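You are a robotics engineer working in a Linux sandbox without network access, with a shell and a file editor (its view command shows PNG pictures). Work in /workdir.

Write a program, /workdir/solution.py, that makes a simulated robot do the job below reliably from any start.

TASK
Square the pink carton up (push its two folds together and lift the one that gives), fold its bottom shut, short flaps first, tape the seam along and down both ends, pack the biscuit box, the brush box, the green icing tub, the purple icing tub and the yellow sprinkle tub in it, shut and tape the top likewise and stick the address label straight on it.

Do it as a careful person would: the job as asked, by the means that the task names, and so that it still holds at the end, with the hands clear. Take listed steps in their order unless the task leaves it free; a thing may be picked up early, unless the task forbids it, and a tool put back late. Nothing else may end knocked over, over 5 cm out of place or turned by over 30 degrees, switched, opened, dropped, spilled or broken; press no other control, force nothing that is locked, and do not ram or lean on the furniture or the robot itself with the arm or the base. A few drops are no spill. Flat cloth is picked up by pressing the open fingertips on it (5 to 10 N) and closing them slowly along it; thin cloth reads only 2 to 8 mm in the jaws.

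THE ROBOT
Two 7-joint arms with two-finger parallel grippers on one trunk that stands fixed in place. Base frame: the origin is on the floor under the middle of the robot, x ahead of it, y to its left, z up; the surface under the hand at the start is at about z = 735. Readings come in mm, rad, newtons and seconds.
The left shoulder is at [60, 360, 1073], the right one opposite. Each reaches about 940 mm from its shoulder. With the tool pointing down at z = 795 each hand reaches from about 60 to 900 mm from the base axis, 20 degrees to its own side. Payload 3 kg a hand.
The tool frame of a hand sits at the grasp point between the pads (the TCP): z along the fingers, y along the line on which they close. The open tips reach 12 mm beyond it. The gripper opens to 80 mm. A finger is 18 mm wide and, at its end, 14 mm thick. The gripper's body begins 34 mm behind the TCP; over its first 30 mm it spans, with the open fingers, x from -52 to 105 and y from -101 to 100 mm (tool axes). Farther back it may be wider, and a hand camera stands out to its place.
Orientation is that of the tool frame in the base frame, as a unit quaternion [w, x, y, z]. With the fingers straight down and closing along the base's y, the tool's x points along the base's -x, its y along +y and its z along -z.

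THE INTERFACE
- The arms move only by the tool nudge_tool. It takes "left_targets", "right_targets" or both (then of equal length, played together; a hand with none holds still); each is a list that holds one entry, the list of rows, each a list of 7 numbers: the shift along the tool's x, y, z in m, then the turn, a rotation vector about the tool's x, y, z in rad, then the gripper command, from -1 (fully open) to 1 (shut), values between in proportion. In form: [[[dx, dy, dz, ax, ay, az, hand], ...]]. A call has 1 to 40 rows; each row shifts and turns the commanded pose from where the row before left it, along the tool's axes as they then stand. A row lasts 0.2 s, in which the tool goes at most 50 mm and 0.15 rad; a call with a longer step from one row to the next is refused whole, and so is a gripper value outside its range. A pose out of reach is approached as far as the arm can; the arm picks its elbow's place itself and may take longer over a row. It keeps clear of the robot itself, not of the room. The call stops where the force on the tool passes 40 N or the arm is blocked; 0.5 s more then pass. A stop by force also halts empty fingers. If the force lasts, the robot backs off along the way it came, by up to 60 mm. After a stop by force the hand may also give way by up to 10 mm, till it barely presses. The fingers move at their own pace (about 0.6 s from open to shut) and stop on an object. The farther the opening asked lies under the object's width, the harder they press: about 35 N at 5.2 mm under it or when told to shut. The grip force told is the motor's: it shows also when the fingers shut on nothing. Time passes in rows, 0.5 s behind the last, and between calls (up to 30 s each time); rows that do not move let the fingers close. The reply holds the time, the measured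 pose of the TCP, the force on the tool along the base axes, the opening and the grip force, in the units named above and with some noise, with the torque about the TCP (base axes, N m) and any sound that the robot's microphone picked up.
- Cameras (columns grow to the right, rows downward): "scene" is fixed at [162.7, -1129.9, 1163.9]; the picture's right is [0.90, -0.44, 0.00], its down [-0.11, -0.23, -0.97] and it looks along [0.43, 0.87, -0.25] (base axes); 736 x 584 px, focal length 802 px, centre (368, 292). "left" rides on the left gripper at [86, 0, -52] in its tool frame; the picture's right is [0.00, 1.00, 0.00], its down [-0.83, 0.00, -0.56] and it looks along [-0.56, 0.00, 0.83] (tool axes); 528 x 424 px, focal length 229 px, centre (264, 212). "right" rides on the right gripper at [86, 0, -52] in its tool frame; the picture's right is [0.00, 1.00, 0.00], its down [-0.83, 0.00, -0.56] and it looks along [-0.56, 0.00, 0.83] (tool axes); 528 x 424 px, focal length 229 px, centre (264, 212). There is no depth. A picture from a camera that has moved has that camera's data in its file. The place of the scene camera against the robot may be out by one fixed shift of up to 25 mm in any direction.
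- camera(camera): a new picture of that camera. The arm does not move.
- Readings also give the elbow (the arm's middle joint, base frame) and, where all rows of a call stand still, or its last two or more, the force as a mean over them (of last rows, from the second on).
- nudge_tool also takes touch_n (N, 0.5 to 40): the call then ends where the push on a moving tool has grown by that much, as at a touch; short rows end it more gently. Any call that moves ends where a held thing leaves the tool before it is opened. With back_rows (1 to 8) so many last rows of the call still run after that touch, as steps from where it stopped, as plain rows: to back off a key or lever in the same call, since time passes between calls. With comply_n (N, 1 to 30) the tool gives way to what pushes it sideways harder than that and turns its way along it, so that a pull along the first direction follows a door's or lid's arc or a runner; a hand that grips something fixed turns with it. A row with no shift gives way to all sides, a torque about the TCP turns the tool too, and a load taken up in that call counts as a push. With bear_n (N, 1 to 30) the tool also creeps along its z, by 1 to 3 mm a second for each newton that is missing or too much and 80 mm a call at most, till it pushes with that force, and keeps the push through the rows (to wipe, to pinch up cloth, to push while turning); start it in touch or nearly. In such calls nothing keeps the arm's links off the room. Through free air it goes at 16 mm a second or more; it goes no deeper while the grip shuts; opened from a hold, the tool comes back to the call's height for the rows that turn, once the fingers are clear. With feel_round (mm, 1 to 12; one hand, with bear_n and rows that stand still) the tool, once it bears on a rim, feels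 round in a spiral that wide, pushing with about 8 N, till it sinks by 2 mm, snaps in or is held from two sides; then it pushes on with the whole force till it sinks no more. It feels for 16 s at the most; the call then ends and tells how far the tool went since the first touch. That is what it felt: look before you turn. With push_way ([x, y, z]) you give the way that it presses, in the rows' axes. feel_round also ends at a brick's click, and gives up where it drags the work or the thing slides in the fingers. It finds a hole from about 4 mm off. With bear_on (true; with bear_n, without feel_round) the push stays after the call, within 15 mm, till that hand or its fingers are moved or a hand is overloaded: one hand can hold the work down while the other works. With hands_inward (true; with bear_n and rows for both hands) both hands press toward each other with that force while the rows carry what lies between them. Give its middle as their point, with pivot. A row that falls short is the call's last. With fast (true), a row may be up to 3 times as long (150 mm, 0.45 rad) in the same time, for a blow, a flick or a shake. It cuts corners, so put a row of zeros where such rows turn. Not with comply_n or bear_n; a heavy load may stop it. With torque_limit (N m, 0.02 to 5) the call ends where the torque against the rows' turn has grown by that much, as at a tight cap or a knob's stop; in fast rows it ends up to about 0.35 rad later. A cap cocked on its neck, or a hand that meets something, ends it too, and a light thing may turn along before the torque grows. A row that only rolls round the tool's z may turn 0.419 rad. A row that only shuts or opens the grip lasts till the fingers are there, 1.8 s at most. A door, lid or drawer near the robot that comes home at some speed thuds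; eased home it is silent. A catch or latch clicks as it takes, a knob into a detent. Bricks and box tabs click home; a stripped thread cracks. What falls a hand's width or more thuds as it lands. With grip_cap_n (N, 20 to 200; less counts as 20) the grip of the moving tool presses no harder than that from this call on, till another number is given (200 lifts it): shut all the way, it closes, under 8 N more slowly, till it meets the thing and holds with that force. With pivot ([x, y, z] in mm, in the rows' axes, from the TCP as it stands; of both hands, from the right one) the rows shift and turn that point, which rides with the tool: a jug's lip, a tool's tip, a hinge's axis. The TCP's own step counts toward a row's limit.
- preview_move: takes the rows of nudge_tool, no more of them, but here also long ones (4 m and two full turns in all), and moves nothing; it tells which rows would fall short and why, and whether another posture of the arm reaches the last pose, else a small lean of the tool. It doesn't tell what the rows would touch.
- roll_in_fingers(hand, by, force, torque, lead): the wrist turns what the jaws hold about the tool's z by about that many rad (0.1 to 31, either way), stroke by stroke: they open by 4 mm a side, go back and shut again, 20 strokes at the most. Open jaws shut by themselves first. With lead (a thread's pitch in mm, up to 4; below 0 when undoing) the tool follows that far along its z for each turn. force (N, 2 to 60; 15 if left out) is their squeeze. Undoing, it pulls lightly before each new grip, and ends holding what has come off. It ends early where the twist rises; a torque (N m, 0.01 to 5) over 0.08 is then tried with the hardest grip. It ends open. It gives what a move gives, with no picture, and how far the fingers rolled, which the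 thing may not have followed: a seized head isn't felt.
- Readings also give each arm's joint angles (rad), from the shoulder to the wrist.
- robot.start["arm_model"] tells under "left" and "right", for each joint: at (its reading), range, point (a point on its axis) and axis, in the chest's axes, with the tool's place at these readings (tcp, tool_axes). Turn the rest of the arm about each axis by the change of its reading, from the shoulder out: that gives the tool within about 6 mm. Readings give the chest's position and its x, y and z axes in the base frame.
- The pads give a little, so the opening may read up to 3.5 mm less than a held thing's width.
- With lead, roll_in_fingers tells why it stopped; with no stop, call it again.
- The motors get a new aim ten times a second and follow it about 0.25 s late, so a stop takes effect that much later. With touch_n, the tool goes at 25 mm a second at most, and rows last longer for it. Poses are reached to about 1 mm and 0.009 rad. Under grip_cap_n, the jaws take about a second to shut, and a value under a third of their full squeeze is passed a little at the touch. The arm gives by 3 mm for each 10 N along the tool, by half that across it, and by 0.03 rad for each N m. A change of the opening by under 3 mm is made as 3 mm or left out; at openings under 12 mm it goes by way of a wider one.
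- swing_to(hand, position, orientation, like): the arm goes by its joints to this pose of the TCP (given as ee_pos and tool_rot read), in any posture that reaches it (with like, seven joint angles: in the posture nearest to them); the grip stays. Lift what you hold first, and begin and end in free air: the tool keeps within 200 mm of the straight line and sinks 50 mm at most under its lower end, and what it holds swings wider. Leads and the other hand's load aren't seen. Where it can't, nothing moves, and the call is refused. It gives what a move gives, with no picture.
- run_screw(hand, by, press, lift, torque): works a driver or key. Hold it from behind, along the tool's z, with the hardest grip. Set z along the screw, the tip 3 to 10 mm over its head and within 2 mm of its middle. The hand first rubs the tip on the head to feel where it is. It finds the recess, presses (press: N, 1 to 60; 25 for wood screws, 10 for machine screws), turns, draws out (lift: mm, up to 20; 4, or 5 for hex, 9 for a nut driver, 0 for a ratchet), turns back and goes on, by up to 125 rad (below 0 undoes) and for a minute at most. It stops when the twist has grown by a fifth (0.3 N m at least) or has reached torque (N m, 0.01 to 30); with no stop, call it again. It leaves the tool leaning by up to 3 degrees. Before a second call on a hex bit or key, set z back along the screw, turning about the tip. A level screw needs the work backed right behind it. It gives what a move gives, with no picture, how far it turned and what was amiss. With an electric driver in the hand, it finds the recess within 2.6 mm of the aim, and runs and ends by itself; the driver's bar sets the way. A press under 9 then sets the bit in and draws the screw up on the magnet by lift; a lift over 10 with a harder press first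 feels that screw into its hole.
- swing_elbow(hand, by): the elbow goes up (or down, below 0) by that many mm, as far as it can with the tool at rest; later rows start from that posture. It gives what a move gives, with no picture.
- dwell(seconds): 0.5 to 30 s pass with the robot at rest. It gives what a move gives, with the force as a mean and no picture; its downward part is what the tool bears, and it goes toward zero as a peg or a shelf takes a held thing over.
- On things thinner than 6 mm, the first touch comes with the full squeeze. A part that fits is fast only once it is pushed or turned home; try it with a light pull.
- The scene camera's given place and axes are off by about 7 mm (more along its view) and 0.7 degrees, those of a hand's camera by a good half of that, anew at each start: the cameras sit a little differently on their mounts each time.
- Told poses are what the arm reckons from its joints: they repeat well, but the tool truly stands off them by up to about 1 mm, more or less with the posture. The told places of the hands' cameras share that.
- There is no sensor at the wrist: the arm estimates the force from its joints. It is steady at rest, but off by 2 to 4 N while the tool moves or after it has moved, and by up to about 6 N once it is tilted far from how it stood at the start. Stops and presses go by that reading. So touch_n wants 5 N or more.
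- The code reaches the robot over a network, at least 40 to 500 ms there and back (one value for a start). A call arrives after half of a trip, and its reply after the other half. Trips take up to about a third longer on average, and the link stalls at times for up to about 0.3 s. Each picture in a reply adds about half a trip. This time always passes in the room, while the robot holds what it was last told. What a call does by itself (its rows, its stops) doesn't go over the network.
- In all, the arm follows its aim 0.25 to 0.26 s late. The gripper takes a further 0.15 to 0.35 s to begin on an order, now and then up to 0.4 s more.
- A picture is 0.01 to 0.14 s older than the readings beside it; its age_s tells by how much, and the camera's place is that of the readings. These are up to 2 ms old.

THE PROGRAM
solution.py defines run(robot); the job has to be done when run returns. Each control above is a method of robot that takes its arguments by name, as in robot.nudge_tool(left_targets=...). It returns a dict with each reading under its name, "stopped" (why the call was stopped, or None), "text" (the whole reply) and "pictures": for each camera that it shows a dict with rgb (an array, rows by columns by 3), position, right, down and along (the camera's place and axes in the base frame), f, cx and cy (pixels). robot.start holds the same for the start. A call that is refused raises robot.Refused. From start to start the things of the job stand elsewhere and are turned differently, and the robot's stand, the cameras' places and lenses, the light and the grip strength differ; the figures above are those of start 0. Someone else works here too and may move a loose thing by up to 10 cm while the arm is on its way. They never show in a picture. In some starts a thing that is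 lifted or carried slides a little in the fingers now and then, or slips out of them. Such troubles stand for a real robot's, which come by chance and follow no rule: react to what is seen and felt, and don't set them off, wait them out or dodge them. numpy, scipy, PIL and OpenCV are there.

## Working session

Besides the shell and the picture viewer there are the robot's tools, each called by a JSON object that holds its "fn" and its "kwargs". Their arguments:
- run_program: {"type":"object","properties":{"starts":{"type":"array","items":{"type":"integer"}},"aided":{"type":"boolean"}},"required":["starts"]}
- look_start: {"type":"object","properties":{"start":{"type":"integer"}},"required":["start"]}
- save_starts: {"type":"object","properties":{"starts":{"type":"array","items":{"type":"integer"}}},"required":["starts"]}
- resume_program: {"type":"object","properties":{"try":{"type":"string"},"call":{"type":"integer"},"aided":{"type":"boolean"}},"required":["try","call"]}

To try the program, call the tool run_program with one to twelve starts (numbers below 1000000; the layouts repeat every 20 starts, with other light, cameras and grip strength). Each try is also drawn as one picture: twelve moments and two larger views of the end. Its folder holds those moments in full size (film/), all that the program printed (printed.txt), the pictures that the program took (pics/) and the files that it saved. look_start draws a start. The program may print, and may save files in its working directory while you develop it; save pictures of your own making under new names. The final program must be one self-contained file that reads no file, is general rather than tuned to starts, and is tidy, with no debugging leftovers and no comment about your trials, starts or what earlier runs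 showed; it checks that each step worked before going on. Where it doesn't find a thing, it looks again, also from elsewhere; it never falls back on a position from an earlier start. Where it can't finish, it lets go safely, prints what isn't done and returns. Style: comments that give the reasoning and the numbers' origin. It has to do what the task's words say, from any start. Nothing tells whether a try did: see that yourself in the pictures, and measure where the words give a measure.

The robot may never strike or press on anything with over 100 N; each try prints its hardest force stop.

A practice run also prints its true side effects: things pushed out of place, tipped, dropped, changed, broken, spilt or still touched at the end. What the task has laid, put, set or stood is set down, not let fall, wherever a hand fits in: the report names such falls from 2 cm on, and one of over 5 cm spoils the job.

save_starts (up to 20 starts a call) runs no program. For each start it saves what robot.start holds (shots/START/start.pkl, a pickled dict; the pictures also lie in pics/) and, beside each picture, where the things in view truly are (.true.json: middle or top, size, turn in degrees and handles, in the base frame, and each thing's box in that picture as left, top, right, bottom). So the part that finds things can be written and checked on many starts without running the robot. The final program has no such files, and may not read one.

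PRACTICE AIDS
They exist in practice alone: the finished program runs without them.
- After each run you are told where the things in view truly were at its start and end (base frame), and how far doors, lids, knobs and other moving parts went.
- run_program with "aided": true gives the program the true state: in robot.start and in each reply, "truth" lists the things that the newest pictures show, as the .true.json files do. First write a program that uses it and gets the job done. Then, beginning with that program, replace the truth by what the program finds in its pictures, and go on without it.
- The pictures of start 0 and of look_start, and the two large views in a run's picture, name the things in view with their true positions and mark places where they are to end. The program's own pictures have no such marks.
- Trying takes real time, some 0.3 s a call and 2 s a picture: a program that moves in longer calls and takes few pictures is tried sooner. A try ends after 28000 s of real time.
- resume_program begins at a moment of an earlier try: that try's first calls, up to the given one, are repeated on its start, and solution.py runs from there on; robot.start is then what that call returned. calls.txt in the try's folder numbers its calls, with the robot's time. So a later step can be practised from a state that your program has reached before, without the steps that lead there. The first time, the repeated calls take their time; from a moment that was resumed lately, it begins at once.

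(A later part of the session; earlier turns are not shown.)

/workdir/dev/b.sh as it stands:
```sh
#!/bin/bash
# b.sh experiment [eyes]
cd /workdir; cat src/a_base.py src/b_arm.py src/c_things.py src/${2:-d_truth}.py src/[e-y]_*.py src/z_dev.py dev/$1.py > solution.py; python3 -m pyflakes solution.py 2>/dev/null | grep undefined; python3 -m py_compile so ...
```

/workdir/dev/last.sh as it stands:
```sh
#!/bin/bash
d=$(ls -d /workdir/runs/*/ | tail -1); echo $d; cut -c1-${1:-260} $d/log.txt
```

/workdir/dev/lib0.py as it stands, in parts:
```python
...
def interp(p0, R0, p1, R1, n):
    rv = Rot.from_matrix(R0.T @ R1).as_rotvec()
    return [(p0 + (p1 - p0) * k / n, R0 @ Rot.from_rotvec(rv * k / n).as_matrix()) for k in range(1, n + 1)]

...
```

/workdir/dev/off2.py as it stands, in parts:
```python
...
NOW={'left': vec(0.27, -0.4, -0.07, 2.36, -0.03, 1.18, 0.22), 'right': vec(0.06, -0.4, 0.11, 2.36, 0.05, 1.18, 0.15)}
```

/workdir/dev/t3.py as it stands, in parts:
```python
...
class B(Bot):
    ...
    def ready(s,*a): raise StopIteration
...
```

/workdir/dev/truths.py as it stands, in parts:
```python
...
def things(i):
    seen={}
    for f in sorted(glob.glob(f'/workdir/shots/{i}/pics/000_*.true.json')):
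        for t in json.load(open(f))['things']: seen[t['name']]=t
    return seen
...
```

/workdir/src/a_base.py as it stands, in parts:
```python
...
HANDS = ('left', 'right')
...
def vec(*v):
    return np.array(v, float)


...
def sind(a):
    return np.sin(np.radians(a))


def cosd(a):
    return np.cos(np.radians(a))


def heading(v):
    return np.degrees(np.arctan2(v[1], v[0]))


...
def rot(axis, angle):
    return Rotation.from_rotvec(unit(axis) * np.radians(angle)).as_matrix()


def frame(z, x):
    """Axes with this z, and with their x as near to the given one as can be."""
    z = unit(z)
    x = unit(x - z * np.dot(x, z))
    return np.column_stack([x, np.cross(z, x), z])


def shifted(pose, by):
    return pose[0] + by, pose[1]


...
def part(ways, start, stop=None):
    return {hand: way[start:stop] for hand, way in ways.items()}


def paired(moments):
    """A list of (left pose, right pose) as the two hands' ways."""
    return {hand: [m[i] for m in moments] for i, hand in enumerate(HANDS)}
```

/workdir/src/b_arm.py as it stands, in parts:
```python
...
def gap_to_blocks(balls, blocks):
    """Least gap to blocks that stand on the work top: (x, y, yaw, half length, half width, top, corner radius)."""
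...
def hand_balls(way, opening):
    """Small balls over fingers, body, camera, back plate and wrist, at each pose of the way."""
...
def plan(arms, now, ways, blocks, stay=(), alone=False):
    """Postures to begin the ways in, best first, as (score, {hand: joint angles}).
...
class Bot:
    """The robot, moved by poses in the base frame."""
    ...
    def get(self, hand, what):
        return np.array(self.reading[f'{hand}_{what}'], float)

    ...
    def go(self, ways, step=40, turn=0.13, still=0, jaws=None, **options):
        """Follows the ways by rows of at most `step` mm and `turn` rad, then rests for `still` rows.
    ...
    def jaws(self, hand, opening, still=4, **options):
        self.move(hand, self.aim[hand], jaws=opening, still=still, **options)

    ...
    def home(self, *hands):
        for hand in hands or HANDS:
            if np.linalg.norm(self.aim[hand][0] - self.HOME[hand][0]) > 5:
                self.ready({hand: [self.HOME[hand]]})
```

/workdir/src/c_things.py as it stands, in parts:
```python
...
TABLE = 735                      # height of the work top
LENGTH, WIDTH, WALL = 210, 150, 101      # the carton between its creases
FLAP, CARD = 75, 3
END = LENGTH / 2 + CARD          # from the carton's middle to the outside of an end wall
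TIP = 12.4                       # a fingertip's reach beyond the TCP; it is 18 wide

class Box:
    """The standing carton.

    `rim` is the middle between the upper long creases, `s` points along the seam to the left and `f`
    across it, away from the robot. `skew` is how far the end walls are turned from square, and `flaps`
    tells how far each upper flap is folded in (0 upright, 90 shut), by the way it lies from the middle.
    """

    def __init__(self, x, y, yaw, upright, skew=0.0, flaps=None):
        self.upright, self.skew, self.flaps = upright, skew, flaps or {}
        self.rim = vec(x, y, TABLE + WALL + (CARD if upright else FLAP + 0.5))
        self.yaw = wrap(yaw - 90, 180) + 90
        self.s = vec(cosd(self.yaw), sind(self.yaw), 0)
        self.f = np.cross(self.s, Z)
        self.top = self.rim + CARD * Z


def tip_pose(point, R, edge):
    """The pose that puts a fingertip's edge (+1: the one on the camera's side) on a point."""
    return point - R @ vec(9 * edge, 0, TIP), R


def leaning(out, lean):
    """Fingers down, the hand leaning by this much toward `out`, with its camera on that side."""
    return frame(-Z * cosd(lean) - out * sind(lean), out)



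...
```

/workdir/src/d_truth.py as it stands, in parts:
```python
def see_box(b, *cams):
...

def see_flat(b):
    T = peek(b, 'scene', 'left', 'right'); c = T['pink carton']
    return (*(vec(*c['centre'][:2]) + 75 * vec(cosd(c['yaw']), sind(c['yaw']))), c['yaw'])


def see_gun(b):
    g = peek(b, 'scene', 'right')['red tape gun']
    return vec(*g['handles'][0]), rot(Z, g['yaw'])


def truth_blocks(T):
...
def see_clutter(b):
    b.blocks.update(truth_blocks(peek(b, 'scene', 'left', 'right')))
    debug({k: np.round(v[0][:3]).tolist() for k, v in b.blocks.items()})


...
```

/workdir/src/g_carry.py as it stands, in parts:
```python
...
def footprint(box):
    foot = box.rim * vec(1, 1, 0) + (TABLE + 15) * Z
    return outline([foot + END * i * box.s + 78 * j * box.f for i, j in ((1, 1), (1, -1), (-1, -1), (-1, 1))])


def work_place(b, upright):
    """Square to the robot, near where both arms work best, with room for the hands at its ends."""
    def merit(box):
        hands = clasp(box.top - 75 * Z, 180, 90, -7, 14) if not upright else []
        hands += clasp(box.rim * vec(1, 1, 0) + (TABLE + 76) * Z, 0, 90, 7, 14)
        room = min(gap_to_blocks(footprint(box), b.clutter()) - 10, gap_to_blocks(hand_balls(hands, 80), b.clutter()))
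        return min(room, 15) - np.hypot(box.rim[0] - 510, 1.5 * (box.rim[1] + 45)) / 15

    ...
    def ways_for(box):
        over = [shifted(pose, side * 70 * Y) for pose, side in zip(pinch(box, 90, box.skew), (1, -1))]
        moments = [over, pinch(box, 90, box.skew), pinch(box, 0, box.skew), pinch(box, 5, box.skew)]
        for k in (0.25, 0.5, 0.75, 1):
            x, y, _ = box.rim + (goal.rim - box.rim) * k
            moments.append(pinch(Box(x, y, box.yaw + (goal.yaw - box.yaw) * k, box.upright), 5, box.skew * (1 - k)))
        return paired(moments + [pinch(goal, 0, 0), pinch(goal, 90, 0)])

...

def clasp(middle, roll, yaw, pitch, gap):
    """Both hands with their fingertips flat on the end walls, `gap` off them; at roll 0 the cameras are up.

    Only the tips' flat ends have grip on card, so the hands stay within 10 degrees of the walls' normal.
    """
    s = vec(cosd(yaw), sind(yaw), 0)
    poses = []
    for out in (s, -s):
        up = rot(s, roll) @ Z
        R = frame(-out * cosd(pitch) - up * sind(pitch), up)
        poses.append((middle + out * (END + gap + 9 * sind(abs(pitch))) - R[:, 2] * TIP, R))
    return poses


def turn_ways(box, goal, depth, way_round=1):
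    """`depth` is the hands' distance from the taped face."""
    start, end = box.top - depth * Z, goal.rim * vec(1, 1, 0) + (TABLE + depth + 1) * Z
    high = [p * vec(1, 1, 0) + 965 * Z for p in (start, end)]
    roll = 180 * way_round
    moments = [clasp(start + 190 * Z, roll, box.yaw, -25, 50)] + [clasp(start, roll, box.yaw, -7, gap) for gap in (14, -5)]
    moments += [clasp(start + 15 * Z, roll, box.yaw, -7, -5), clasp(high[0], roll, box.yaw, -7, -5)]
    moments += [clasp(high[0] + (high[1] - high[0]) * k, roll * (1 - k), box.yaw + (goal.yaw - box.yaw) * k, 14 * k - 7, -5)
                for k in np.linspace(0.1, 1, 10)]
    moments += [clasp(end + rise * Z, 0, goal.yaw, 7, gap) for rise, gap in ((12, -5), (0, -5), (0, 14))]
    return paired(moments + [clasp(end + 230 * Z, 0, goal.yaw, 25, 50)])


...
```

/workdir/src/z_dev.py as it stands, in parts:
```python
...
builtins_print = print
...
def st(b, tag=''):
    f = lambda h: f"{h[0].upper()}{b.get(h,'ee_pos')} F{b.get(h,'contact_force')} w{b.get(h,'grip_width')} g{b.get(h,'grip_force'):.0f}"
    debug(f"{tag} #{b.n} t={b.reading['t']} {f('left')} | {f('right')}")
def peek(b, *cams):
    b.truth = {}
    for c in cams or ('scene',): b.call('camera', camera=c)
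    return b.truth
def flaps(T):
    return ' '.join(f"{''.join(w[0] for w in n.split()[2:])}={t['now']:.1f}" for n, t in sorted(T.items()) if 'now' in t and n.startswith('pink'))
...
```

```bash
cd /workdir; grep -h -E '^(touch|slid) ' runs/057_start*/log.txt | cut -c1-170; cat dev/off2.py dev/truths.py dev/lay.py
```

```text
touch #12 t=12.1 L[ 479.6  299.9 1139.9] F[-0.6  0.9 -0.4] w79.9 g0 | R[445.9 -18.  759.5] F[-0.7 -0.1  0.6] w79.9 g0
slid #13 t=14.3 L[ 479.6  299.9 1139.9] F[-0.3  0.7 -1.1] w79.9 g0 | R[427.5  -4.8 759.6] F[ 2.  -1.3  2.7] w79.9 g0
touch #12 t=17.4 L[ 480.1  300.1 1139.9] F[-0.1  0.2  0.3] w79.9 g0 | R[634.5 -54.3 759.7] F[ 0.1 -0.7 -0.6] w79.9 g0
slid #13 t=19.8 L[ 480.1  300.1 1139.9] F[ 0.3  0.3 -0.3] w79.9 g0 | R[613.2 -54.  759.4] F[ 0.1 -0.4  0.1] w79.9 g0
touch #11 t=9.4 L[ 479.6  300.1 1140. ] F[-0.4 -0.3  0.2] w80.1 g0 | R[ 505.2 -100.5  759.9] F[-0.8  1.9  1.4] w80.1 g0
slid #12 t=11.6 L[ 479.6  300.1 1140. ] F[-0.2 -0.3  0.3] w80.1 g0 | R[484.6 -86.  759.9] F[0.2 1.3 1.8] w80.1 g0
touch #11 t=10.1 L[ 479.8  300.  1140.2] F[ 0.2 -0.7  0.4] w80.0 g0 | R[578.1 -61.9 759.8] F[-0.6 -0.1  0. ] w80.0 g0
slid #12 t=12.9 L[ 479.7  300.1 1140.2] F[-0.7 -0.1  0. ] w80.0 g0 | R[543.3 -46.5 759.8] F[0.9 2.8 2.7] w80.0 g0
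import sys,time
src=open('/workdir/solution.py').read().replace("_LOG = open('log.txt', 'w')","_LOG = sys.stdout")
exec(src)
arms={k:Arm(MODEL[k],vec(0,0,1073),sd) for k,sd in zip(HANDS,(1,-1))}
NOW={'left': vec(0.27, -0.4, -0.07, 2.36, -0.03, 1.18, 0.22), 'right': vec(0.06, -0.4, 0.11, 2.36, 0.05, 1.18, 0.15)}
import json,glob
def things(i):
    seen={}
    for f in sorted(glob.glob(f'/workdir/shots/{i}/pics/000_*.true.json')):
        for t in json.load(open(f))['things']: seen[t['name']]=t
    return seen
def carton(i):
    T=things(i)
    if 'pink carton' in T: c=T['pink carton']; return A(*c['centre']),c['yaw']
    w=T.get('pink carton back wall') 
    v=-A(*w['axis'])*np.sign(-w['axis'][0]); u=np.cross(v,Z)
    return A(*w['centre'][:2],737)-u*150, round(float(np.degrees(np.arctan2(u[1],u[0]))))
exec(open('/workdir/dev/off2.py').read())
A=vec
exec(open('/workdir/dev/truths.py').read())
def layout(i):
    T=things(i); o,yaw=carton(i); mid=o+75*vec(cosd(yaw),sind(yaw),0); B={}
    for name, t in T.items():
        if name.endswith(('tub', 'box', 'gun')):
            B[name] = (*t['centre'][:2], t['yaw'], t['size'][0] / 2, t['size'][1] / 2, t['foot_top_z'][1])
        if name == 'address label':
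            B['feeder'] = (t['centre'][0] - 26 * sind(t['yaw']), t['centre'][1] + 26 * cosd(t['yaw']), t['yaw'], 60, 60, 810)
    return mid,yaw,B,T
if __name__=='__main__':
    im=np.full((4*400,5*380,3),255,np.uint8)
    for i in range(20):
        mid,yaw,B,T=layout(i); ox,oy=(i%5)*380,(i//5)*400
        P=lambda p:(int(ox+190-p[1]*0.36),int(oy+400-(p[0]-100)*0.4))
        def R(x,y,yaw,l,w,col):
            a=vec(cosd(yaw),sind(yaw)); c=vec(-a[1],a[0])
            cv2.polylines(im,[np.array([P(vec(x,y)+a*l*i+c*w*j) for i,j in((1,1),(1,-1),(-1,-1),(-1,1))])],True,col,2)
        for x in range(200,1000,100): cv2.line(im,P((x,500)),P((x,-500)),(225,225,225)); cv2.putText(im,str(x),P((x,520)),0,0.35,(0,0,0))
        for y in range(-400,500,200): cv2.line(im,P((200,y)),P((900,y)),(225,225,225))
        R(mid[0],mid[1],yaw,180,125,(200,150,255))
        for n,b in B.items(): R(*b[:5],{'g':(0,180,0),'p':(180,0,130),'y':(0,200,230),'r':(0,0,255),'f':(0,0,0),'b':(255,0,0) if 'brush' in n else (100,160,190)}[n[0]])
        cv2.putText(im,str(i),(ox+30,oy+60),0,0.8,(0,0,0),2)
        print(i,mid[:2],yaw,len(B),[n for n in T if 'leaf' in n or 'feeder' in n])
    cv2.imwrite('v/m.png',im)
```

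```bash
cd /workdir; python3 dev/lay.py | cut -c1-60
```

```text
0 [ 562.8 -127.3] -108.0 7 []
1 [447.1 -19.4] -83.0 7 ['label feeder']
2 [515.  40.] -90.0 7 ['label feeder']
3 [550.8 -24.8] -108 7 []
4 [507.6 -27. ] -88.0 7 []
5 [578.1 -61.9] -93.0 7 ['label feeder']
6 [393.5 -39.7] -95.0 6 ['carton leaflet', 'label feeder']
7 [ 499.3 -111.1] -99.0 7 ['label feeder']
8 [514.9 -20.4] -64.0 7 ['carton leaflet']
9 [477.7 -82.6] -101.0 6 ['carton leaflet', 'label feeder']
10 [512.9 -67.1] -77.0 6 []
11 [633.6 -54.3] -98.0 7 []
12 [561.   -3.9] -80.0 6 []
13 [505.3 -91.1] -106.0 6 ['label feeder']
14 [415. -60.] -90.0 7 ['carton leaflet', 'label feeder']
15 [489.4 -43.9] -71.0 6 ['label feeder']
16 [490.    2.1] -100.0 6 []
17 [632.3 -32.1] -99.0 7 ['label feeder']
18 [ 504.4 -101. ] -92.0 7 ['label feeder']
19 [501.7 -19.1] -81.0 6 ['label feeder']
```

View /workdir/v/m.png

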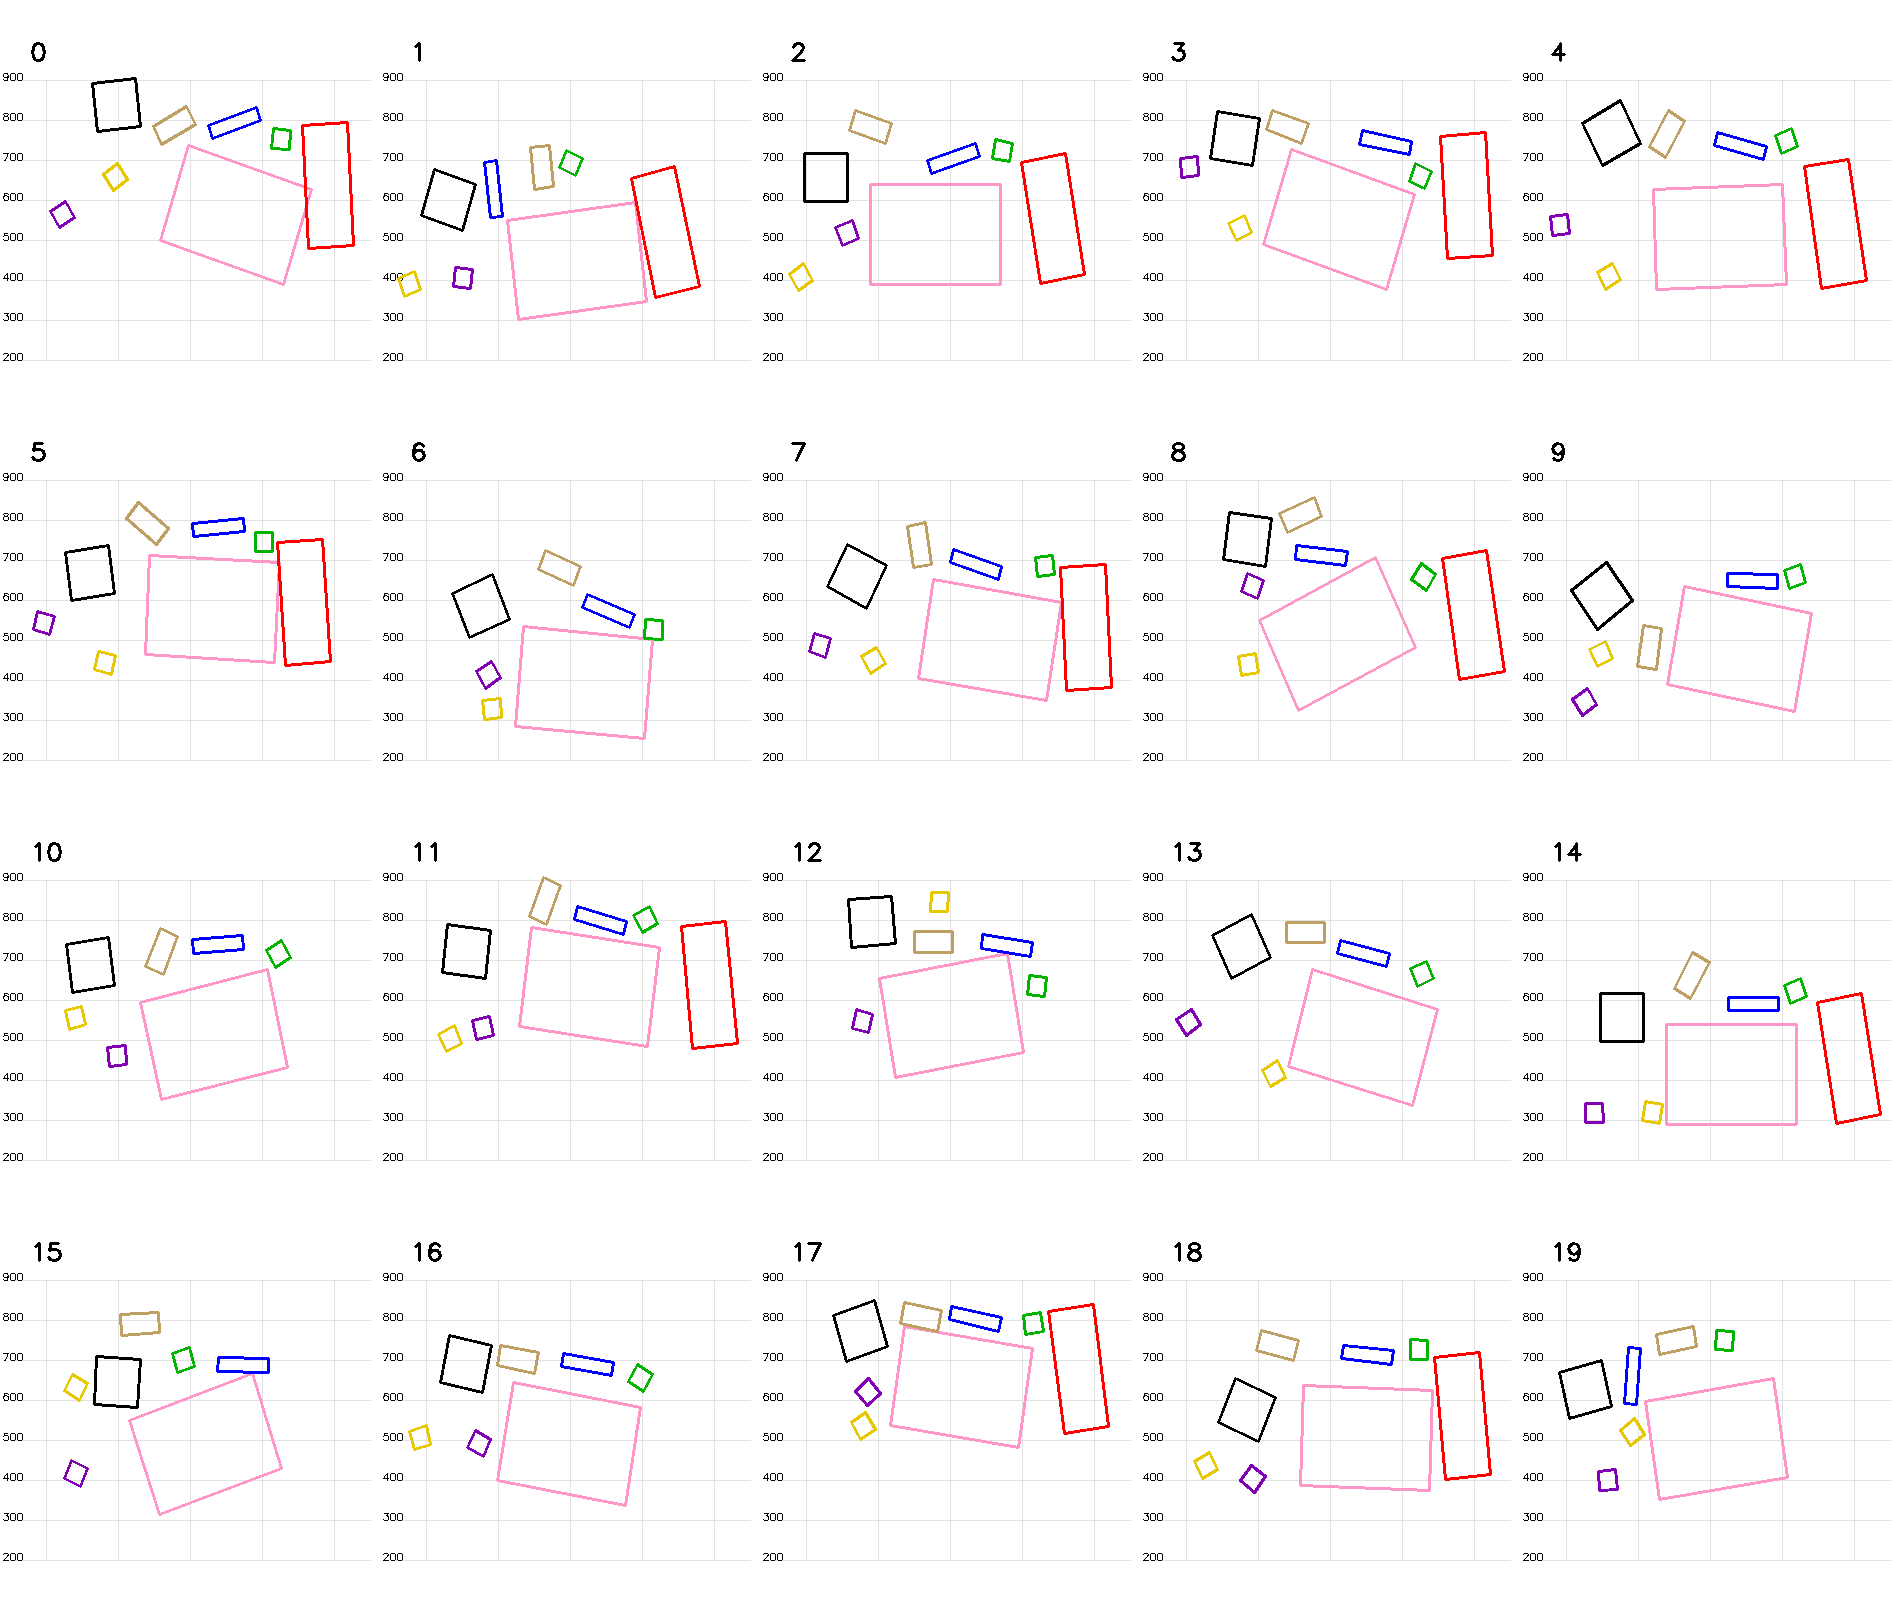

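```bash
cd /workdir; cp src/e_stand.py dev/old_e_stand.py
cat > src/e_stand.py <<'EOF'


# ---------------------------------------------------------------- squaring the carton up

BENT = 134                       # the wall creases spring back by some 44 degrees, so they go that far past square


def square_ways(tube):
    """Both hands' poses that open the lying tube and bend it past square, by stages.

    The left fingers stop the left fold. The right hand is a hook: the pad of its outer finger lifts the
    right fold on its arc, and its inner finger rides on the top wall. From square on, that finger's press
    holds the tube on the table, and the left hand makes way for the wall that leans over.
    """
    u, start = tube.u, tube.theta

    def place(theta, along, up):
        # The tube slides right as it opens, so that it stays within the room that it took when flat.
        return tube.fold + (along + min(140 * (cosd(start) - cosd(theta)), 90 * cosd(start))) * u + up * Z

    def stop(theta, gap):
        # The fingers climb the wall and lean away as it rises, to keep the hand's back plate off it.
        up, lean = (np.interp(theta, (30, 45, 60, 75, 90), values) for values in ((2, 12, 35, 58, 70), (3, 8, 20, 32, 42)))
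        along = max(up - CARD - CARD * cosd(theta), 0) * cosd(theta) / sind(theta) - CARD * sind(theta)
        return tip_pose(place(theta, along - gap, up), leaning(-u, lean), -1)

    def hook(theta, gap, press):
        lean = np.interp(theta, (4, 20), (7, 12))
        R = rot(tube.v, -lean) @ frame(-Z, -tube.v)
        drop = 80 * sind(lean) + press - CARD              # of the outer fingertip, below the fold
        slope = max(theta, 90 - lean)                      # of the pad or the wall, whichever touches the other
        along = (CARD * sind(min(theta + lean, 90)) - drop * cosd(slope)) / sind(slope)
        tip = place(theta, LENGTH + WIDTH * cosd(theta) + along + gap, CARD + WIDTH * sind(theta) - drop)
        return tip - R @ vec(0, -40, TIP), R

    def pressing(theta):
        # The arm gives 3 mm for 10 N: the press is firmest where it has to stand in for the left hand.
        return np.interp(theta, (8, 60, 80, 100, 120, BENT), (-3, 0, 3.5, 3.5, 1.6, 1.2))

    def squeezing(theta):
        # 14 mm of overlap gives about 15 N against the arms' own give.
        return np.interp(theta, (8, 20, 45, 90), (14, 9, 5, 2)) / 2

    beside = stop(start, 10), hook(start, 9, -3)
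    rising = np.r_[start + np.arange(0, 6, 2), np.linspace(start + 8, 88, 12)] if start < 78 else [start, max(start, 88)]
    leaning_over = np.linspace(rising[-1], BENT, 7)
    held = hook(rising[-1], -1, pressing(rising[-1]))
    aside = shifted(stop(88, 90), 130 * Z)
    stages = {'down': [[shifted(pose, rise * Z) for pose in beside] for rise in (170, 50, 0)],
              'raise': [(stop(a, -squeezing(a)), hook(a, -squeezing(a), pressing(a))) for a in rising],
              'leave': [(stop(rising[-1], 25), held), (aside, held)],
              'bend': [(aside, hook(a, -1, pressing(a))) for a in leaning_over],
              'ease': [(aside, hook(a, 2, 1)) for a in (*leaning_over[-2:1:-1], 92)] + [(aside, hook(88, 8, -6))],
              'away': [(aside, hook(88, 20, -90))]}
    return {name: paired(moments) for name, moments in stages.items()}


def joined(ways):
    return {hand: [pose for way in ways for pose in way[hand]] for hand in HANDS}


def outline(corners):
    return np.array([[*(p + (q - p) * k), 3] for p, q in zip(corners, np.roll(corners, 1, 0)) for k in np.arange(0, 1, 0.05)])


def feasible(b, candidates, ways_for, most=25):
    """The first candidate whose ways the arms follow with room to spare, else the best of those tried."""
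    scores = []
    for candidate in candidates[:most]:
        options = b.options(ways_for(candidate))
        scores.append(options[0][0] if options else -np.inf)
        if scores[-1] > 0.15:
            break
    debug('feasible', np.round(scores, 2).tolist())
    return candidates[int(np.argmax(scores))]


def flat_outline(flat):
    return outline([flat.fold + 10 * Z + i * flat.u + j * flat.v for i, j in ((0, 126), (0, -126), (360, -126), (360, 126))])


def room_for(b, flat):
    stages = square_ways(flat)
    hands = np.vstack([hand_balls([stages['down'][hand][-1], *stages['raise'][hand][::3]], opening)
                       for hand, opening in zip(HANDS, (50, 80))])
    return min(gap_to_blocks(hands, b.clutter()), gap_to_blocks(flat_outline(flat), b.clutter()) + 8)


def make_room(b, flat):
    """Slides the flat carton a little under two fingertips where the hands would not fit beside its folds."""
    def moved(dx, dy, turn):
        x, y, _ = flat.fold + 180 * flat.u + vec(dx, dy, 0) - 180 * rot(Z, turn) @ flat.u
        return Tube(x, y, flat.yaw + turn, flat.theta)

    if room_for(b, flat) > 6:
        return flat
    moves = [vec(dx, dy, turn) for dx in (0, -20, -35, -50) for dy in range(-45, 46, 15) for turn in (0, -6, 6, -12, 12)]
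    move = max(moves, key=lambda m: min(room_for(b, moved(*m)), 12) - np.linalg.norm(m * vec(1, 1, 2)) / 15)
    goal = moved(*move)
    debug('room', room_for(b, flat), move, room_for(b, goal))
    if room_for(b, goal) < room_for(b, flat) + 3:
        return flat
    start, end = ((t.fold + 180 * t.u + (6 + TIP) * Z, frame(-Z, -t.v)) for t in (flat, goal))
    hand = 'left' if start[0][1] > 0 else 'right'
    b.ready({hand: [shifted(start, 200 * Z), start, end]}, 80)
    b.move(hand, shifted(start, 20 * Z))
    b.move(hand, shifted(start, -6 * Z), step=4, touch_n=7); st(b, 'touch')
    down = (b.aim[hand][0][2] - start[0][2] - 1) * Z
    b.move(hand, shifted(start, down), shifted(end, down), step=5, turn=0.03, still=2); st(b, 'slid')
    b.move(hand, shifted(end, 200 * Z))
    b.home()
    return see_tube(b)


def square_up(b):
    tube = see_tube(b)
    if tube.theta < 8:
        tube = make_room(b, tube)
    b.jaws('left', 50, still=0)
    b.ready(joined(square_ways(tube).values()))
    stages = square_ways(see_tube(b))
    b.go(part(stages['down'], 0, 2))
    for name, step, turn in (('down', 8, 0.1), ('raise', 5, 0.08), ('leave', 20, 0.1), ('bend', 6, 0.1), ('ease', 6, 0.1), ('away', 20, 0.1)):
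        ways = part(stages[name], 2 * (name == 'down'))
        for i in range(0, len(ways['left']), DEV_CHUNK):
            b.go(part(ways, i, i + DEV_CHUNK), step=step, turn=turn, still=2); st(b, name); see_tube(b, 'scene')


DEV_CHUNK = 50
EOF
python3 - <<'EOF'
import re
s=open('src/c_things.py').read()
s=s.replace('''class Box:''','''class Tube:
    """The carton lying on its front wall, flat or opened to the angle `theta`.

    `fold` is the middle of its left fold, `u` points to the right one and `v` toward the top flaps.
    """

    def __init__(self, x, y, yaw, theta):
        self.fold, self.yaw, self.theta = vec(x, y, TABLE), yaw, theta
        self.u = vec(cosd(yaw), sind(yaw), 0)
        self.v = np.cross(Z, self.u)


class Box:''')
open('src/c_things.py','w').write(s)
s=open('src/d_truth.py').read()
a=s.index('def see_flat'); e=s.index('def see_gun')
s=s[:a]+'''def truth_tube(T):
    th = ([T[n]['now'] for n in T if n.endswith(('left wall', 'right wall'))] + [180 - T[n]['now'] for n in T if n.endswith('back wall')] + [2])[0]
    if 'pink carton' in T:
        c = T['pink carton']; u = vec(cosd(c['yaw']), sind(c['yaw']), 0); o = vec(*c['centre'])
    else:
        w = T['pink carton back wall']; v = vec(*w['axis']) * np.sign(w['axis'][0]); u = np.cross(v, Z); o = vec(*w['centre']) - u * 150 * cosd(th); c = {}
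    t = Tube(*(o - 105 * u)[:2], heading(u), th)
    debug('     tube', t.fold, round(t.yaw, 1), 'theta', th, 'z', c.get('centre', [0])[-1], 'tilt', c.get('tilt'))
    return t


def see_tube(b, *cams):
    return truth_tube(peek(b, *(cams or ('scene', 'left', 'right'))))


'''+s[e:]
open('src/d_truth.py','w').write(s)
s=open('src/g_carry.py').read()
s=s.replace('''def turn_ways(box''','''def upend_ways(tube, goal):
    """From the squared tube lying to its standing at the goal, bottom up.

    The clasp is 108 mm high and 25 mm toward the bottom flaps, which keeps the hands above the goods at both ends.
    """
    start = tube.fold + (LENGTH / 2 + 105 * cosd(tube.theta)) * tube.u - 25 * tube.v + 108 * Z
    end = goal.rim * vec(1, 1, 0) + 30 * goal.f + (TABLE + FLAP + WALL / 2 + 26) * Z
    high, yaw = [p * vec(1, 1, 0) + 960 * Z for p in (start, end)], tube.yaw + 180
    moments = [clasp(start + 170 * Z, 0, yaw, 25, 50)] + [clasp(start, 0, yaw, 7, gap) for gap in (14, -5)]
    moments += [clasp(start + 15 * Z, 0, yaw, 7, -5), clasp(high[0], 0, yaw, 7, -5)]
    moments += [clasp(high[0] + (high[1] - high[0]) * k, 90 * k, yaw + (goal.yaw - yaw) * k, 7 - 7 * k, -5)
                for k in np.linspace(0.1, 1, 10)]
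    moments += [clasp(end + rise * Z, 90, goal.yaw, 0, gap) for rise, gap in ((12, -5), (0, -5), (0, 14))]
    return paired(moments + [clasp(end + 170 * Z, 90, goal.yaw, 0, 50)])


def upend(b, goal):
    b.ready(upend_ways(see_tube(b), goal), 20)
    ways = upend_ways(see_tube(b), goal)
    debug('upend gaps', [gap_to_blocks(hand_balls(ways[h], 20), b.clutter()) for h in HANDS])
    b.go(part(ways, 0, 2), step=20)
    b.go(part(ways, 2, 3), step=3, still=2); st(b)
    b.go(part(ways, 3, 4), step=4, still=2); st(b); see_tube(b, 'scene')
    b.go(part(ways, 4, 5), step=15)
    b.go(part(ways, 5, 15), step=15, turn=0.1, still=2); st(b); debug(peek(b).get('pink carton'))
    b.go(part(ways, 15, 16), step=15)
    b.go(part(ways, 16, 17), step=3, still=2); st(b); debug(peek(b).get('pink carton'))
    b.go(part(ways, 17, 18), step=3)
    b.go(part(ways, 18), step=20)


def turn_ways(box''')
s=s.replace('''        hands += clasp(box.rim''','''        hands += clasp(box.rim * vec(1, 1, 0) + 30 * box.f + 886 * Z, 90, 90, 0, 14) if not upright else []
        hands += clasp(box.rim''')
open('src/g_carry.py','w').write(s)
EOF
cat > dev/e28.py <<'EOF'
DEV_CHUNK = 3
def run(robot):
    b = Bot(robot); b.blocks.update(truth_blocks(b.truth)); t = truth_tube(b.truth); b.edge = (t.fold + 180 * t.u)[0] - 150; b.home(); see_clutter(b)
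    try:
        square_up(b); t = see_tube(b)
        builtins_print(f"SQUARED {t.theta} {t.fold} {t.yaw} heard {dict(b.heard)}")
        upend(b, work_place(b, False)); b.home(); box = see_box(b)
        builtins_print(f"STOOD z {box.rim[2]} skew {box.skew:.1f} at {box.rim[:2]} yaw {box.yaw} heard {dict(b.heard)}")
    except Trouble as e: builtins_print('TROUBLE', e)
EOF
dev/b.sh e28
cat > dev/t5.py <<'EOF'
exec(open('/workdir/dev/off2.py').read())
A=vec
exec(open('/workdir/dev/truths.py').read())
class FB:
    def clutter(s,but=None): return [k for n,v in s.blocks.items() if n!=but for k in v]
    def options(s,ways,**how): return plan(arms,NOW,ways,s.clutter(),**how)
_d=debug
def debug(*a): pass
def fb(i):
    T=things(i); b=FB(); b.blocks=truth_blocks(T); t=truth_tube(T); b.edge=(t.fold+180*t.u)[0]-150; return b,t
if __name__=='__main__':
  for i in range(20):
    b,t=fb(i); r=room_for(b,t); o=b.options(joined(square_ways(t).values()))
    sq=Tube(*(t.fold+90*t.u)[:2],t.yaw,90); g=work_place(b,False); w=upend_ways(sq,g); o2=b.options(w)
    builtins_print(i,(t.fold+180*t.u)[:2],round(t.yaw),'room %.0f'%r,'sq %.2f'%(o[0][0] if o else -9),'goal',g.rim[:2],'up %.2f'%(o2[0][0] if o2 else -9),[round(float(gap_to_blocks(hand_balls(w[h],20),b.clutter()))) for h in HANDS])
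EOF
python3 dev/t5.py
```

```text
0 [ 562.8 -127.3] -108 room 12 sq 0.57 goal [510. -15.] up -1.52 [47, 43]
1 [447.1 -19.4] -83 room 8 sq 0.28 goal [440. -45.] up -1.04 [32, 1]
2 [515.  40.] -90 room 11 sq 0.53 goal [460.   5.] up -1.16 [28, 32]
3 [551.3 -25.5] -108 room 7 sq 0.65 goal [500. -15.] up -1.44 [19, 53]
4 [507.6 -27. ] -88 room 27 sq 0.53 goal [450.   5.] up -1.10 [43, 32]
5 [578.1 -61.9] -93 room -24 sq 0.73 goal [530. -35.] up -1.70 [10, 5]
6 [393.5 -39.7] -95 room 5 sq 0.25 goal [440. -85.] up -0.97 [27, 22]
7 [ 499.3 -111.1] -99 room 14 sq 0.44 goal [480. -45.] up -1.29 [21, 28]
8 [514.9 -20.4] -64 room 17 sq 0.28 goal [490. -35.] up -1.36 [43, 25]
9 [477.7 -82.6] -101 room 10 sq 0.39 goal [440. -95.] up -0.67 [14, 119]
10 [512.9 -67.1] -77 room 13 sq 0.44 goal [510. -55.] up -1.49 [40, 80]
11 [633.6 -54.3] -98 room -26 sq 0.62 goal [580. -25.] up -2.20 [8, 37]
12 [561.   -3.9] -80 room 7 sq 0.56 goal [510. -45.] up -1.51 [33, 36]
13 [505.3 -91.1] -106 room 24 sq 0.44 goal [510. -45.] up -1.51 [37, 74]
14 [415. -60.] -90 room 11 sq 0.30 goal [440. -55.] up -1.00 [1, 22]
15 [489.4 -43.9] -71 room 7 sq 0.29 goal [440. -45.] up -0.93 [56, 80]
16 [490.    2.1] -100 room 12 sq 0.56 goal [510. -45.] up -1.51 [33, 69]
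17 [632.3 -32.1] -99 room -18 sq 0.63 goal [580. -25.] up -2.20 [11, 38]
18 [ 504.4 -101. ] -92 room -24 sq 0.51 goal [450. -65.] up -1.02 [8, 28]
19 [501.7 -19.1] -81 room -1 sq 0.41 goal [480. -55.] up -1.25 [20, 185]
```

```bash
cd /workdir; python3 - <<'EOF'
s=open('src/g_carry.py').read()
a=s.index('def upend_ways'); e=s.index('def upend(')
s=s[:a]+'''def upend_ways(tube, goal, roll=-45, p0=0, p1=7, h=115):
    """From the squared tube lying to its standing at the goal, bottom up.

    The clasp is 108 mm high and 25 mm toward the bottom flaps, which keeps the hands above the goods at both ends.
    """
    start = tube.fold + (LENGTH / 2 + 105 * cosd(tube.theta)) * tube.u - 15 * tube.v + h * Z
    end = goal.rim * vec(1, 1, 0) + (h - 78) * goal.f + (TABLE + FLAP + WALL / 2 + 16) * Z
    high, yaw = [p * vec(1, 1, 0) + 960 * Z for p in (start, end)], tube.yaw + 180
    moments = [clasp(start + 170 * Z, roll, yaw, p0, 50)] + [clasp(start, roll, yaw, p0, gap) for gap in (14, -5)]
    moments += [clasp(start + 15 * Z, roll, yaw, p0, -5), clasp(high[0], roll, yaw, p0, -5)]
    moments += [clasp(high[0] + (high[1] - high[0]) * k, roll + 90 * k, yaw + (goal.yaw - yaw) * k, p0 + (p1 - p0) * k, -5)
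                for k in np.linspace(0.1, 1, 10)]
    moments += [clasp(end + rise * Z, roll + 90, goal.yaw, p1, gap) for rise, gap in ((12, -5), (0, -5), (0, 14))]
    return paired(moments + [clasp(end + 170 * Z, roll + 90, goal.yaw, p1, 50)])


'''+s[e:]
open('src/g_carry.py','w').write(s)
EOF
dev/b.sh e28
cat > dev/t6.py <<'EOF'
exec(open('/workdir/dev/t5.py').read().split("if __name__")[0])
for i in (0,1,2,6,8,11,13,14,15):
    b,t=fb(i); sq=Tube(*(t.fold+80*t.u)[:2],t.yaw,90); g=work_place(b,False); row=[]
    for roll,p0,p1 in ((-90,0,7),(-90,7,7),(-90,-7,7),(-60,7,7),(-45,7,7),(-30,7,7),(-135,-7,7),(-180,-7,0)):
        w=upend_ways(sq,g,roll,p0,p1); o2=b.options(w)
        row.append('%5.2f/%3d'%(o2[0][0] if o2 else -9,min(gap_to_blocks(hand_balls(w[h],20),b.clutter()) for h in HANDS)))
    builtins_print('%2d'%i,*row)
EOF
python3 dev/t6.py
```

```text
 0  0.42/ 27  0.34/ 27  0.46/ 21  0.35/ 40  0.36/ 36  0.33/ 34  0.47/ 16  0.41/ 48
 1  0.23/ 13  0.16/ 15  0.31/  1  0.17/ 17  0.18/  0  0.19/-11  0.28/-20  0.23/ -6
 2  0.44/-12  0.44/-10  0.44/ -7  0.44/ 22  0.44/  5  0.37/  5  0.44/ 11  0.44/  2
 6  0.12/  8  0.04/  6  0.21/  8  0.04/  4  0.05/  1  0.07/  7  0.17/ 11  0.11/ 10
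 8  0.15/  7  0.12/  5  0.19/  6  0.14/ 18  0.16/ 23  0.16/ 28  0.18/  2  0.18/ 30
11  0.54/-12  0.59/-12  0.48/-12  0.61/  1  0.51/  6  0.25/ 11  0.54/  6  0.60/ 14
13  0.26/ 11  0.19/ 35  0.35/ -4  0.19/ 35  0.20/ 32  0.22/ 37  0.31/ 18  0.25/ 35
14  0.28/ 17  0.21/ 16  0.36/  6  0.22/  5  0.23/ -1  0.24/ -1  0.33/  0  0.27/  0
15  0.18/ 38  0.13/ 44  0.23/ 29  0.16/  4  0.18/ 12  0.18/  0  0.22/ 49  0.19/ 50
```

```bash
cd /workdir; python3 - <<'EOF'
s=open('src/g_carry.py').read()
a=s.index('def clasp(')
s=s[:a]+'''def clasp(middle, yaw, roll, gap, pitch=7):
    """Both hands with their fingertips flat on the end walls, `gap` off them; at roll 0 the cameras are up.

    Only the tips' flat ends have grip on card, so the hands slope by no more than 7 degrees while they hold.
    """
    s, pitch = vec(cosd(yaw), sind(yaw), 0), pitch * cosd(roll)
    poses = []
    for out in (s, -s):
        up = rot(s, roll) @ Z
        R = frame(-out * cosd(pitch) - up * sind(pitch), up)
        poses.append((middle + out * (END + gap + 9 * sind(abs(pitch))) - R[:, 2] * TIP, R))
    return poses


def roll_ways(start, end):
    """Clasps the carton, lifts it, rolls it and sets it down; start and end are (middle, yaw, roll) of the clasp."""
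    def at(place, rise, gap, pitch=7):
        return clasp(place[0] + rise * Z, *place[1:], gap, pitch)

    # 5 mm of overlap a side presses with some 15 N; at 965 mm the corners swing clear of the goods.
    rolling = [[a + (b - a) * k for a, b in zip(start, end)] for k in np.linspace(0, 1, 11)]
    stages = {'near': [at(start, 190, 50, 25), at(start, 0, 14)], 'press': [at(start, 0, -5), at(start, 15, -5)],
              'roll': [at(place, 965 - place[0][2], -5) for place in rolling] + [at(end, 12, -5)],
              'set': [at(end, 0, -5), at(end, 0, 14)], 'away': [at(end, 210, 50, 25)]}
    return {name: paired(moments) for name, moments in stages.items()}


def roll_carton(b, candidates, opening):
    """Takes the best of the ways that `candidates` makes for the carton as it is seen."""
    def merit(stages):
        options = b.options(joined(stages.values()))
        room = min(gap_to_blocks(hand_balls(way, opening), b.clutter()) for way in joined(stages.values()).values())
        debug('  roll option', options[0][0] if options else None, room)
        return min(options[0][0] if options else -9, 0.2) + min(room, 20) / 100

    choices = candidates()
    best = max(range(len(choices)), key=lambda k: merit(choices[k]))
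    b.ready(joined(choices[best].values()), opening)
    stages = candidates()[best]
    for name, step in (('near', 20), ('press', 3), ('roll', 15), ('set', 3), ('away', 20)):
        b.go(stages[name], step=step, turn=0.1, still=2); st(b, name); debug({k: v for k, v in peek(b).get('pink carton', {}).items() if k in ('centre', 'yaw', 'tilt')})


def upend(b, goal):
    """Stands the squared tube at the goal, bottom up.

    The clasp is 115 mm high and 20 mm toward the bottom flaps, which keeps the hands above the goods at both ends.
    """
    def candidates():
        tube = see_tube(b)
        start = tube.fold + (LENGTH / 2 + 112 * cosd(tube.theta)) * tube.u - 20 * tube.v + 115 * Z
        end = goal.rim * vec(1, 1, 0) + 37 * goal.f + (TABLE + FLAP + WALL / 2 + 21) * Z
        return [roll_ways((start, tube.yaw + 180, roll), (end, goal.yaw, roll + 90)) for roll in (-90, -60, -30, -135, -180)]

    roll_carton(b, candidates, 20)


def turn_over(b, goal):
    def candidates():
        box = see_box(b)
        return [roll_ways((box.top - 75 * Z, box.yaw, -180), (goal.rim * vec(1, 1, 0) + (TABLE + 76) * Z, goal.yaw, 0))]

    roll_carton(b, candidates, 80)
'''
a=s.index('        hands = clasp('); e=s.index('        room = min(')
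s=s[:a]+'''        foot = box.rim * vec(1, 1, 0)
        hands = clasp(foot + (TABLE + 76) * Z, 90, 0, 14)
        if not upright:
            hands += clasp(box.top - 75 * Z, 90, 180, 14) + clasp(foot + 37 * box.f + 881 * Z, 90, 30, 14)
'''+s[e:]
open('src/g_carry.py','w').write(s)
s=open('src/e_stand.py').read()
s=s.replace("90 * cosd(start)","80 * cosd(start)")
open('src/e_stand.py','w').write(s)
EOF
dev/b.sh e28
```

```text
(no output)
```

{"fn": "run_program", "kwargs": {"starts": [6], "aided": true}}

```text
start 6: the program ran to its end; ended at 30 s after 25 calls; force stops 1, the hardest at 44 N; side effects: parcel back is still touched; picture: runs/058_start6/film.png
truly, at the start (base frame, mm): pink carton middle [400.0, 35.0, 737.0], turned -95.0 degrees; biscuit box middle [680.0, 30.0, 752.0], turned -112.0 degrees; pink carton inside top [356.0, 39.0, 813.0], turned -95.0 degrees; brush box middle [573.0, -107.0, 745.0], turned 69.0 degrees; green icing tub middle [527.0, -233.0, 753.0], turned -3.0 degrees; purple icing tub middle [413.0, 226.0, 753.0], turned -148.0 degrees; yellow sprinkle tub middle [327.0, 216.0, 753.0], turned -175.0 degrees; address label middle [560.0, 237.0, 810.0], turned -67.0 degrees; carton leaflet middle [808.0, -269.0, 868.0], turned -80.0 degrees; pink carton back top flap middle [475.0, -122.0, 746.0], turned to 0.0 degrees (shut 90.0, open 0.0); pink carton right top flap middle [468.0, -152.0, 739.0], turned to -0.0 degrees (shut 90.0, open 0.0); label feeder middle [584.0, 248.0, 772.0], turned -67.0 degrees; pink carton front top flap middle [488.0, 27.0, 737.0], turned to 0.0 degrees (shut 90.0, open 0.0); pink carton back wall middle [387.0, -114.0, 746.0], turned to 178.0 degrees (shut 90.0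, open 0.0); pink carton right wall middle [384.0, -145.0, 739.0], turned to 2.0 degrees (shut 90.0, open 0.0); pink carton left top flap middle [487.0, 57.0, 743.0], turned to 0.0 degrees (shut 90.0, open 0.0)
truly, at the end (base frame, mm): pink carton middle [385.0, 37.0, 740.0], turned -96.0 degrees; biscuit box middle [680.0, 30.0, 752.0], turned -112.0 degrees; pink carton inside top [340.0, 39.0, 817.0], turned -96.0 degrees; brush box middle [573.0, -107.0, 745.0], turned 69.0 degrees; green icing tub middle [527.0, -233.0, 753.0], turned -3.0 degrees; purple icing tub middle [413.0, 226.0, 753.0], turned -148.0 degrees; yellow sprinkle tub middle [327.0, 216.0, 753.0], turned -175.0 degrees; address label middle [560.0, 237.0, 810.0], turned -67.0 degrees; pink carton right wall middle [366.0, -142.0, 737.0], turned to 2.0 degrees (shut 90.0, open 0.0); pink carton back wall middle [369.0, -113.0, 744.0], turned to 178.0 degrees (shut 90.0, open 0.0); pink carton left wall middle [388.0, 66.0, 748.0], turned to 2.0 degrees (shut 90.0, open 0.0); pink carton right top flap middle [450.0, -152.0, 737.0], turned to 0.1 degrees (shut 90.0, open 0.0); pink carton right bottom flap middle [281.0, -133.0, 737.0], turned to 0.0 degrees (shut 90.0, open 0.0); pink carton back top flap middle [457.0, -122.0, 744.0], turned to 0.0 degrees (shut 90.0, open 0.0); pink carton back bottom flap middle [280.0, -103.0, 744.0], turned to 0.0 degrees (shut 90.0, open 0.0); pink carton left bottom flap middle [304.0, 76.0, 748.0], turned to 0.0 degrees (shut 90.0, open 0.0)
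truly, parts that move: pink carton back top flap turns from 90 (shut) to 0 (open) degrees: 0 at the start, 0 to 0 on the way, 0 at the end; pink carton right top flap turns from 90 (shut) to 0 (open) degrees: -0 at the start, -0 to 0.1 on the way, 0.1 at the end; pink carton front top flap turns from 90 (shut) to 0 (open) degrees: 0 at the start, 0 to 0 on the way, 0 at the end; pink carton back wall turns from 90 (shut) to 0 (open) degrees: 178 at the start, 178 to 178 on the way, 178 at the end; pink carton right wall turns from 90 (shut) to 0 (open) degrees: 2 at the start, 2 to 2 on the way, 2 at the end; pink carton left top flap turns from 90 (shut) to 0 (open) degrees: 0 at the start, 0 to 0 on the way, 0 at the end; pink carton left wall turns from 90 (shut) to 0 (open) degrees: 2 at the start, 2 to 2 on the way, 2 at the end; pink carton back bottom flap turns from 90 (shut) to 0 (open) degrees: 0 at the start, 0 to 0 on the way, 0 at the end
TROUBLE stopped in row 9 (right hand): the force on the tool passed its limit at 44 N (the readings are from after the stop); the commanded pose is now the measured one
```

```bash
cd /workdir; dev/last.sh 200 | sed -E 's/ g[0-9]+//g'
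```

```text
/workdir/runs/058_start6/
     tube [409.2 139.6 735. ] -95.0 theta 2.0 z 737.0 tilt 0
ready left 0.71 [0.11, -0.42, 0.03, 2.33, 0.01, 1.24, 0.13]
ready right 0.71 [0.15, -0.42, -0.01, 2.33, -0.0, 1.24, 0.14]
{'biscuit box': [680.0, 30.0, -112.0], 'brush box': [573.0, -107.0, 69.0], 'green icing tub': [527.0, -233.0, -3.0], 'purple icing tub': [413.0, 226.0, -148.0], 'yellow sprinkle tub': [327.0, 216.0, -
     tube [409.2 139.6 735. ] -95.0 theta 2.0 z 737.0 tilt 0
room 4.891855571553531 [-20.   0.   0.] 13.013476270448336
ready right 0.51 [0.35, -0.08, 0.42, 2.49, 0.05, 0.72, 0.82]
   >> stopped in row 6 (right hand): the force on the tool changed by as much as was asked; the commanded pose now lies on the row's line, as far along as the tool got
touch #11 t=10.6 L[ 480.5  299.6 1139.9] F[ 0.4 -1.6 -0.5] w80.1 | R[393.3 -39.8 760.2] F[-0.4 -0.1  2.1] w80.1
slid #12 t=12.6 L[ 480.4  299.7 1139.9] F[ 0.4 -0.8 -0.6] w80.1 | R[373.6 -39.6 759.9] F[-0.1  0.   4.7] w80.1
ready right 0.71 [0.12, -0.42, 0.02, 2.33, 0.01, 1.24, 0.13]
     tube [396.  139.4 735. ] -96.0 theta 2.0 z 737.0 tilt 0
ready left 0.27 [0.82, -0.2, -0.31, 2.75, -0.02, 0.56, -1.14]
ready right 0.27 [-1.26, 1.24, 1.77, 2.71, -1.26, 1.48, 1.55]
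     tube [396.  139.4 735. ] -96.0 theta 2.0 z 737.0 tilt 0
   >> stopped in row 9 (right hand): the force on the tool passed its limit at 44 N (the readings are from after the stop); the commanded pose is now the measured one
```

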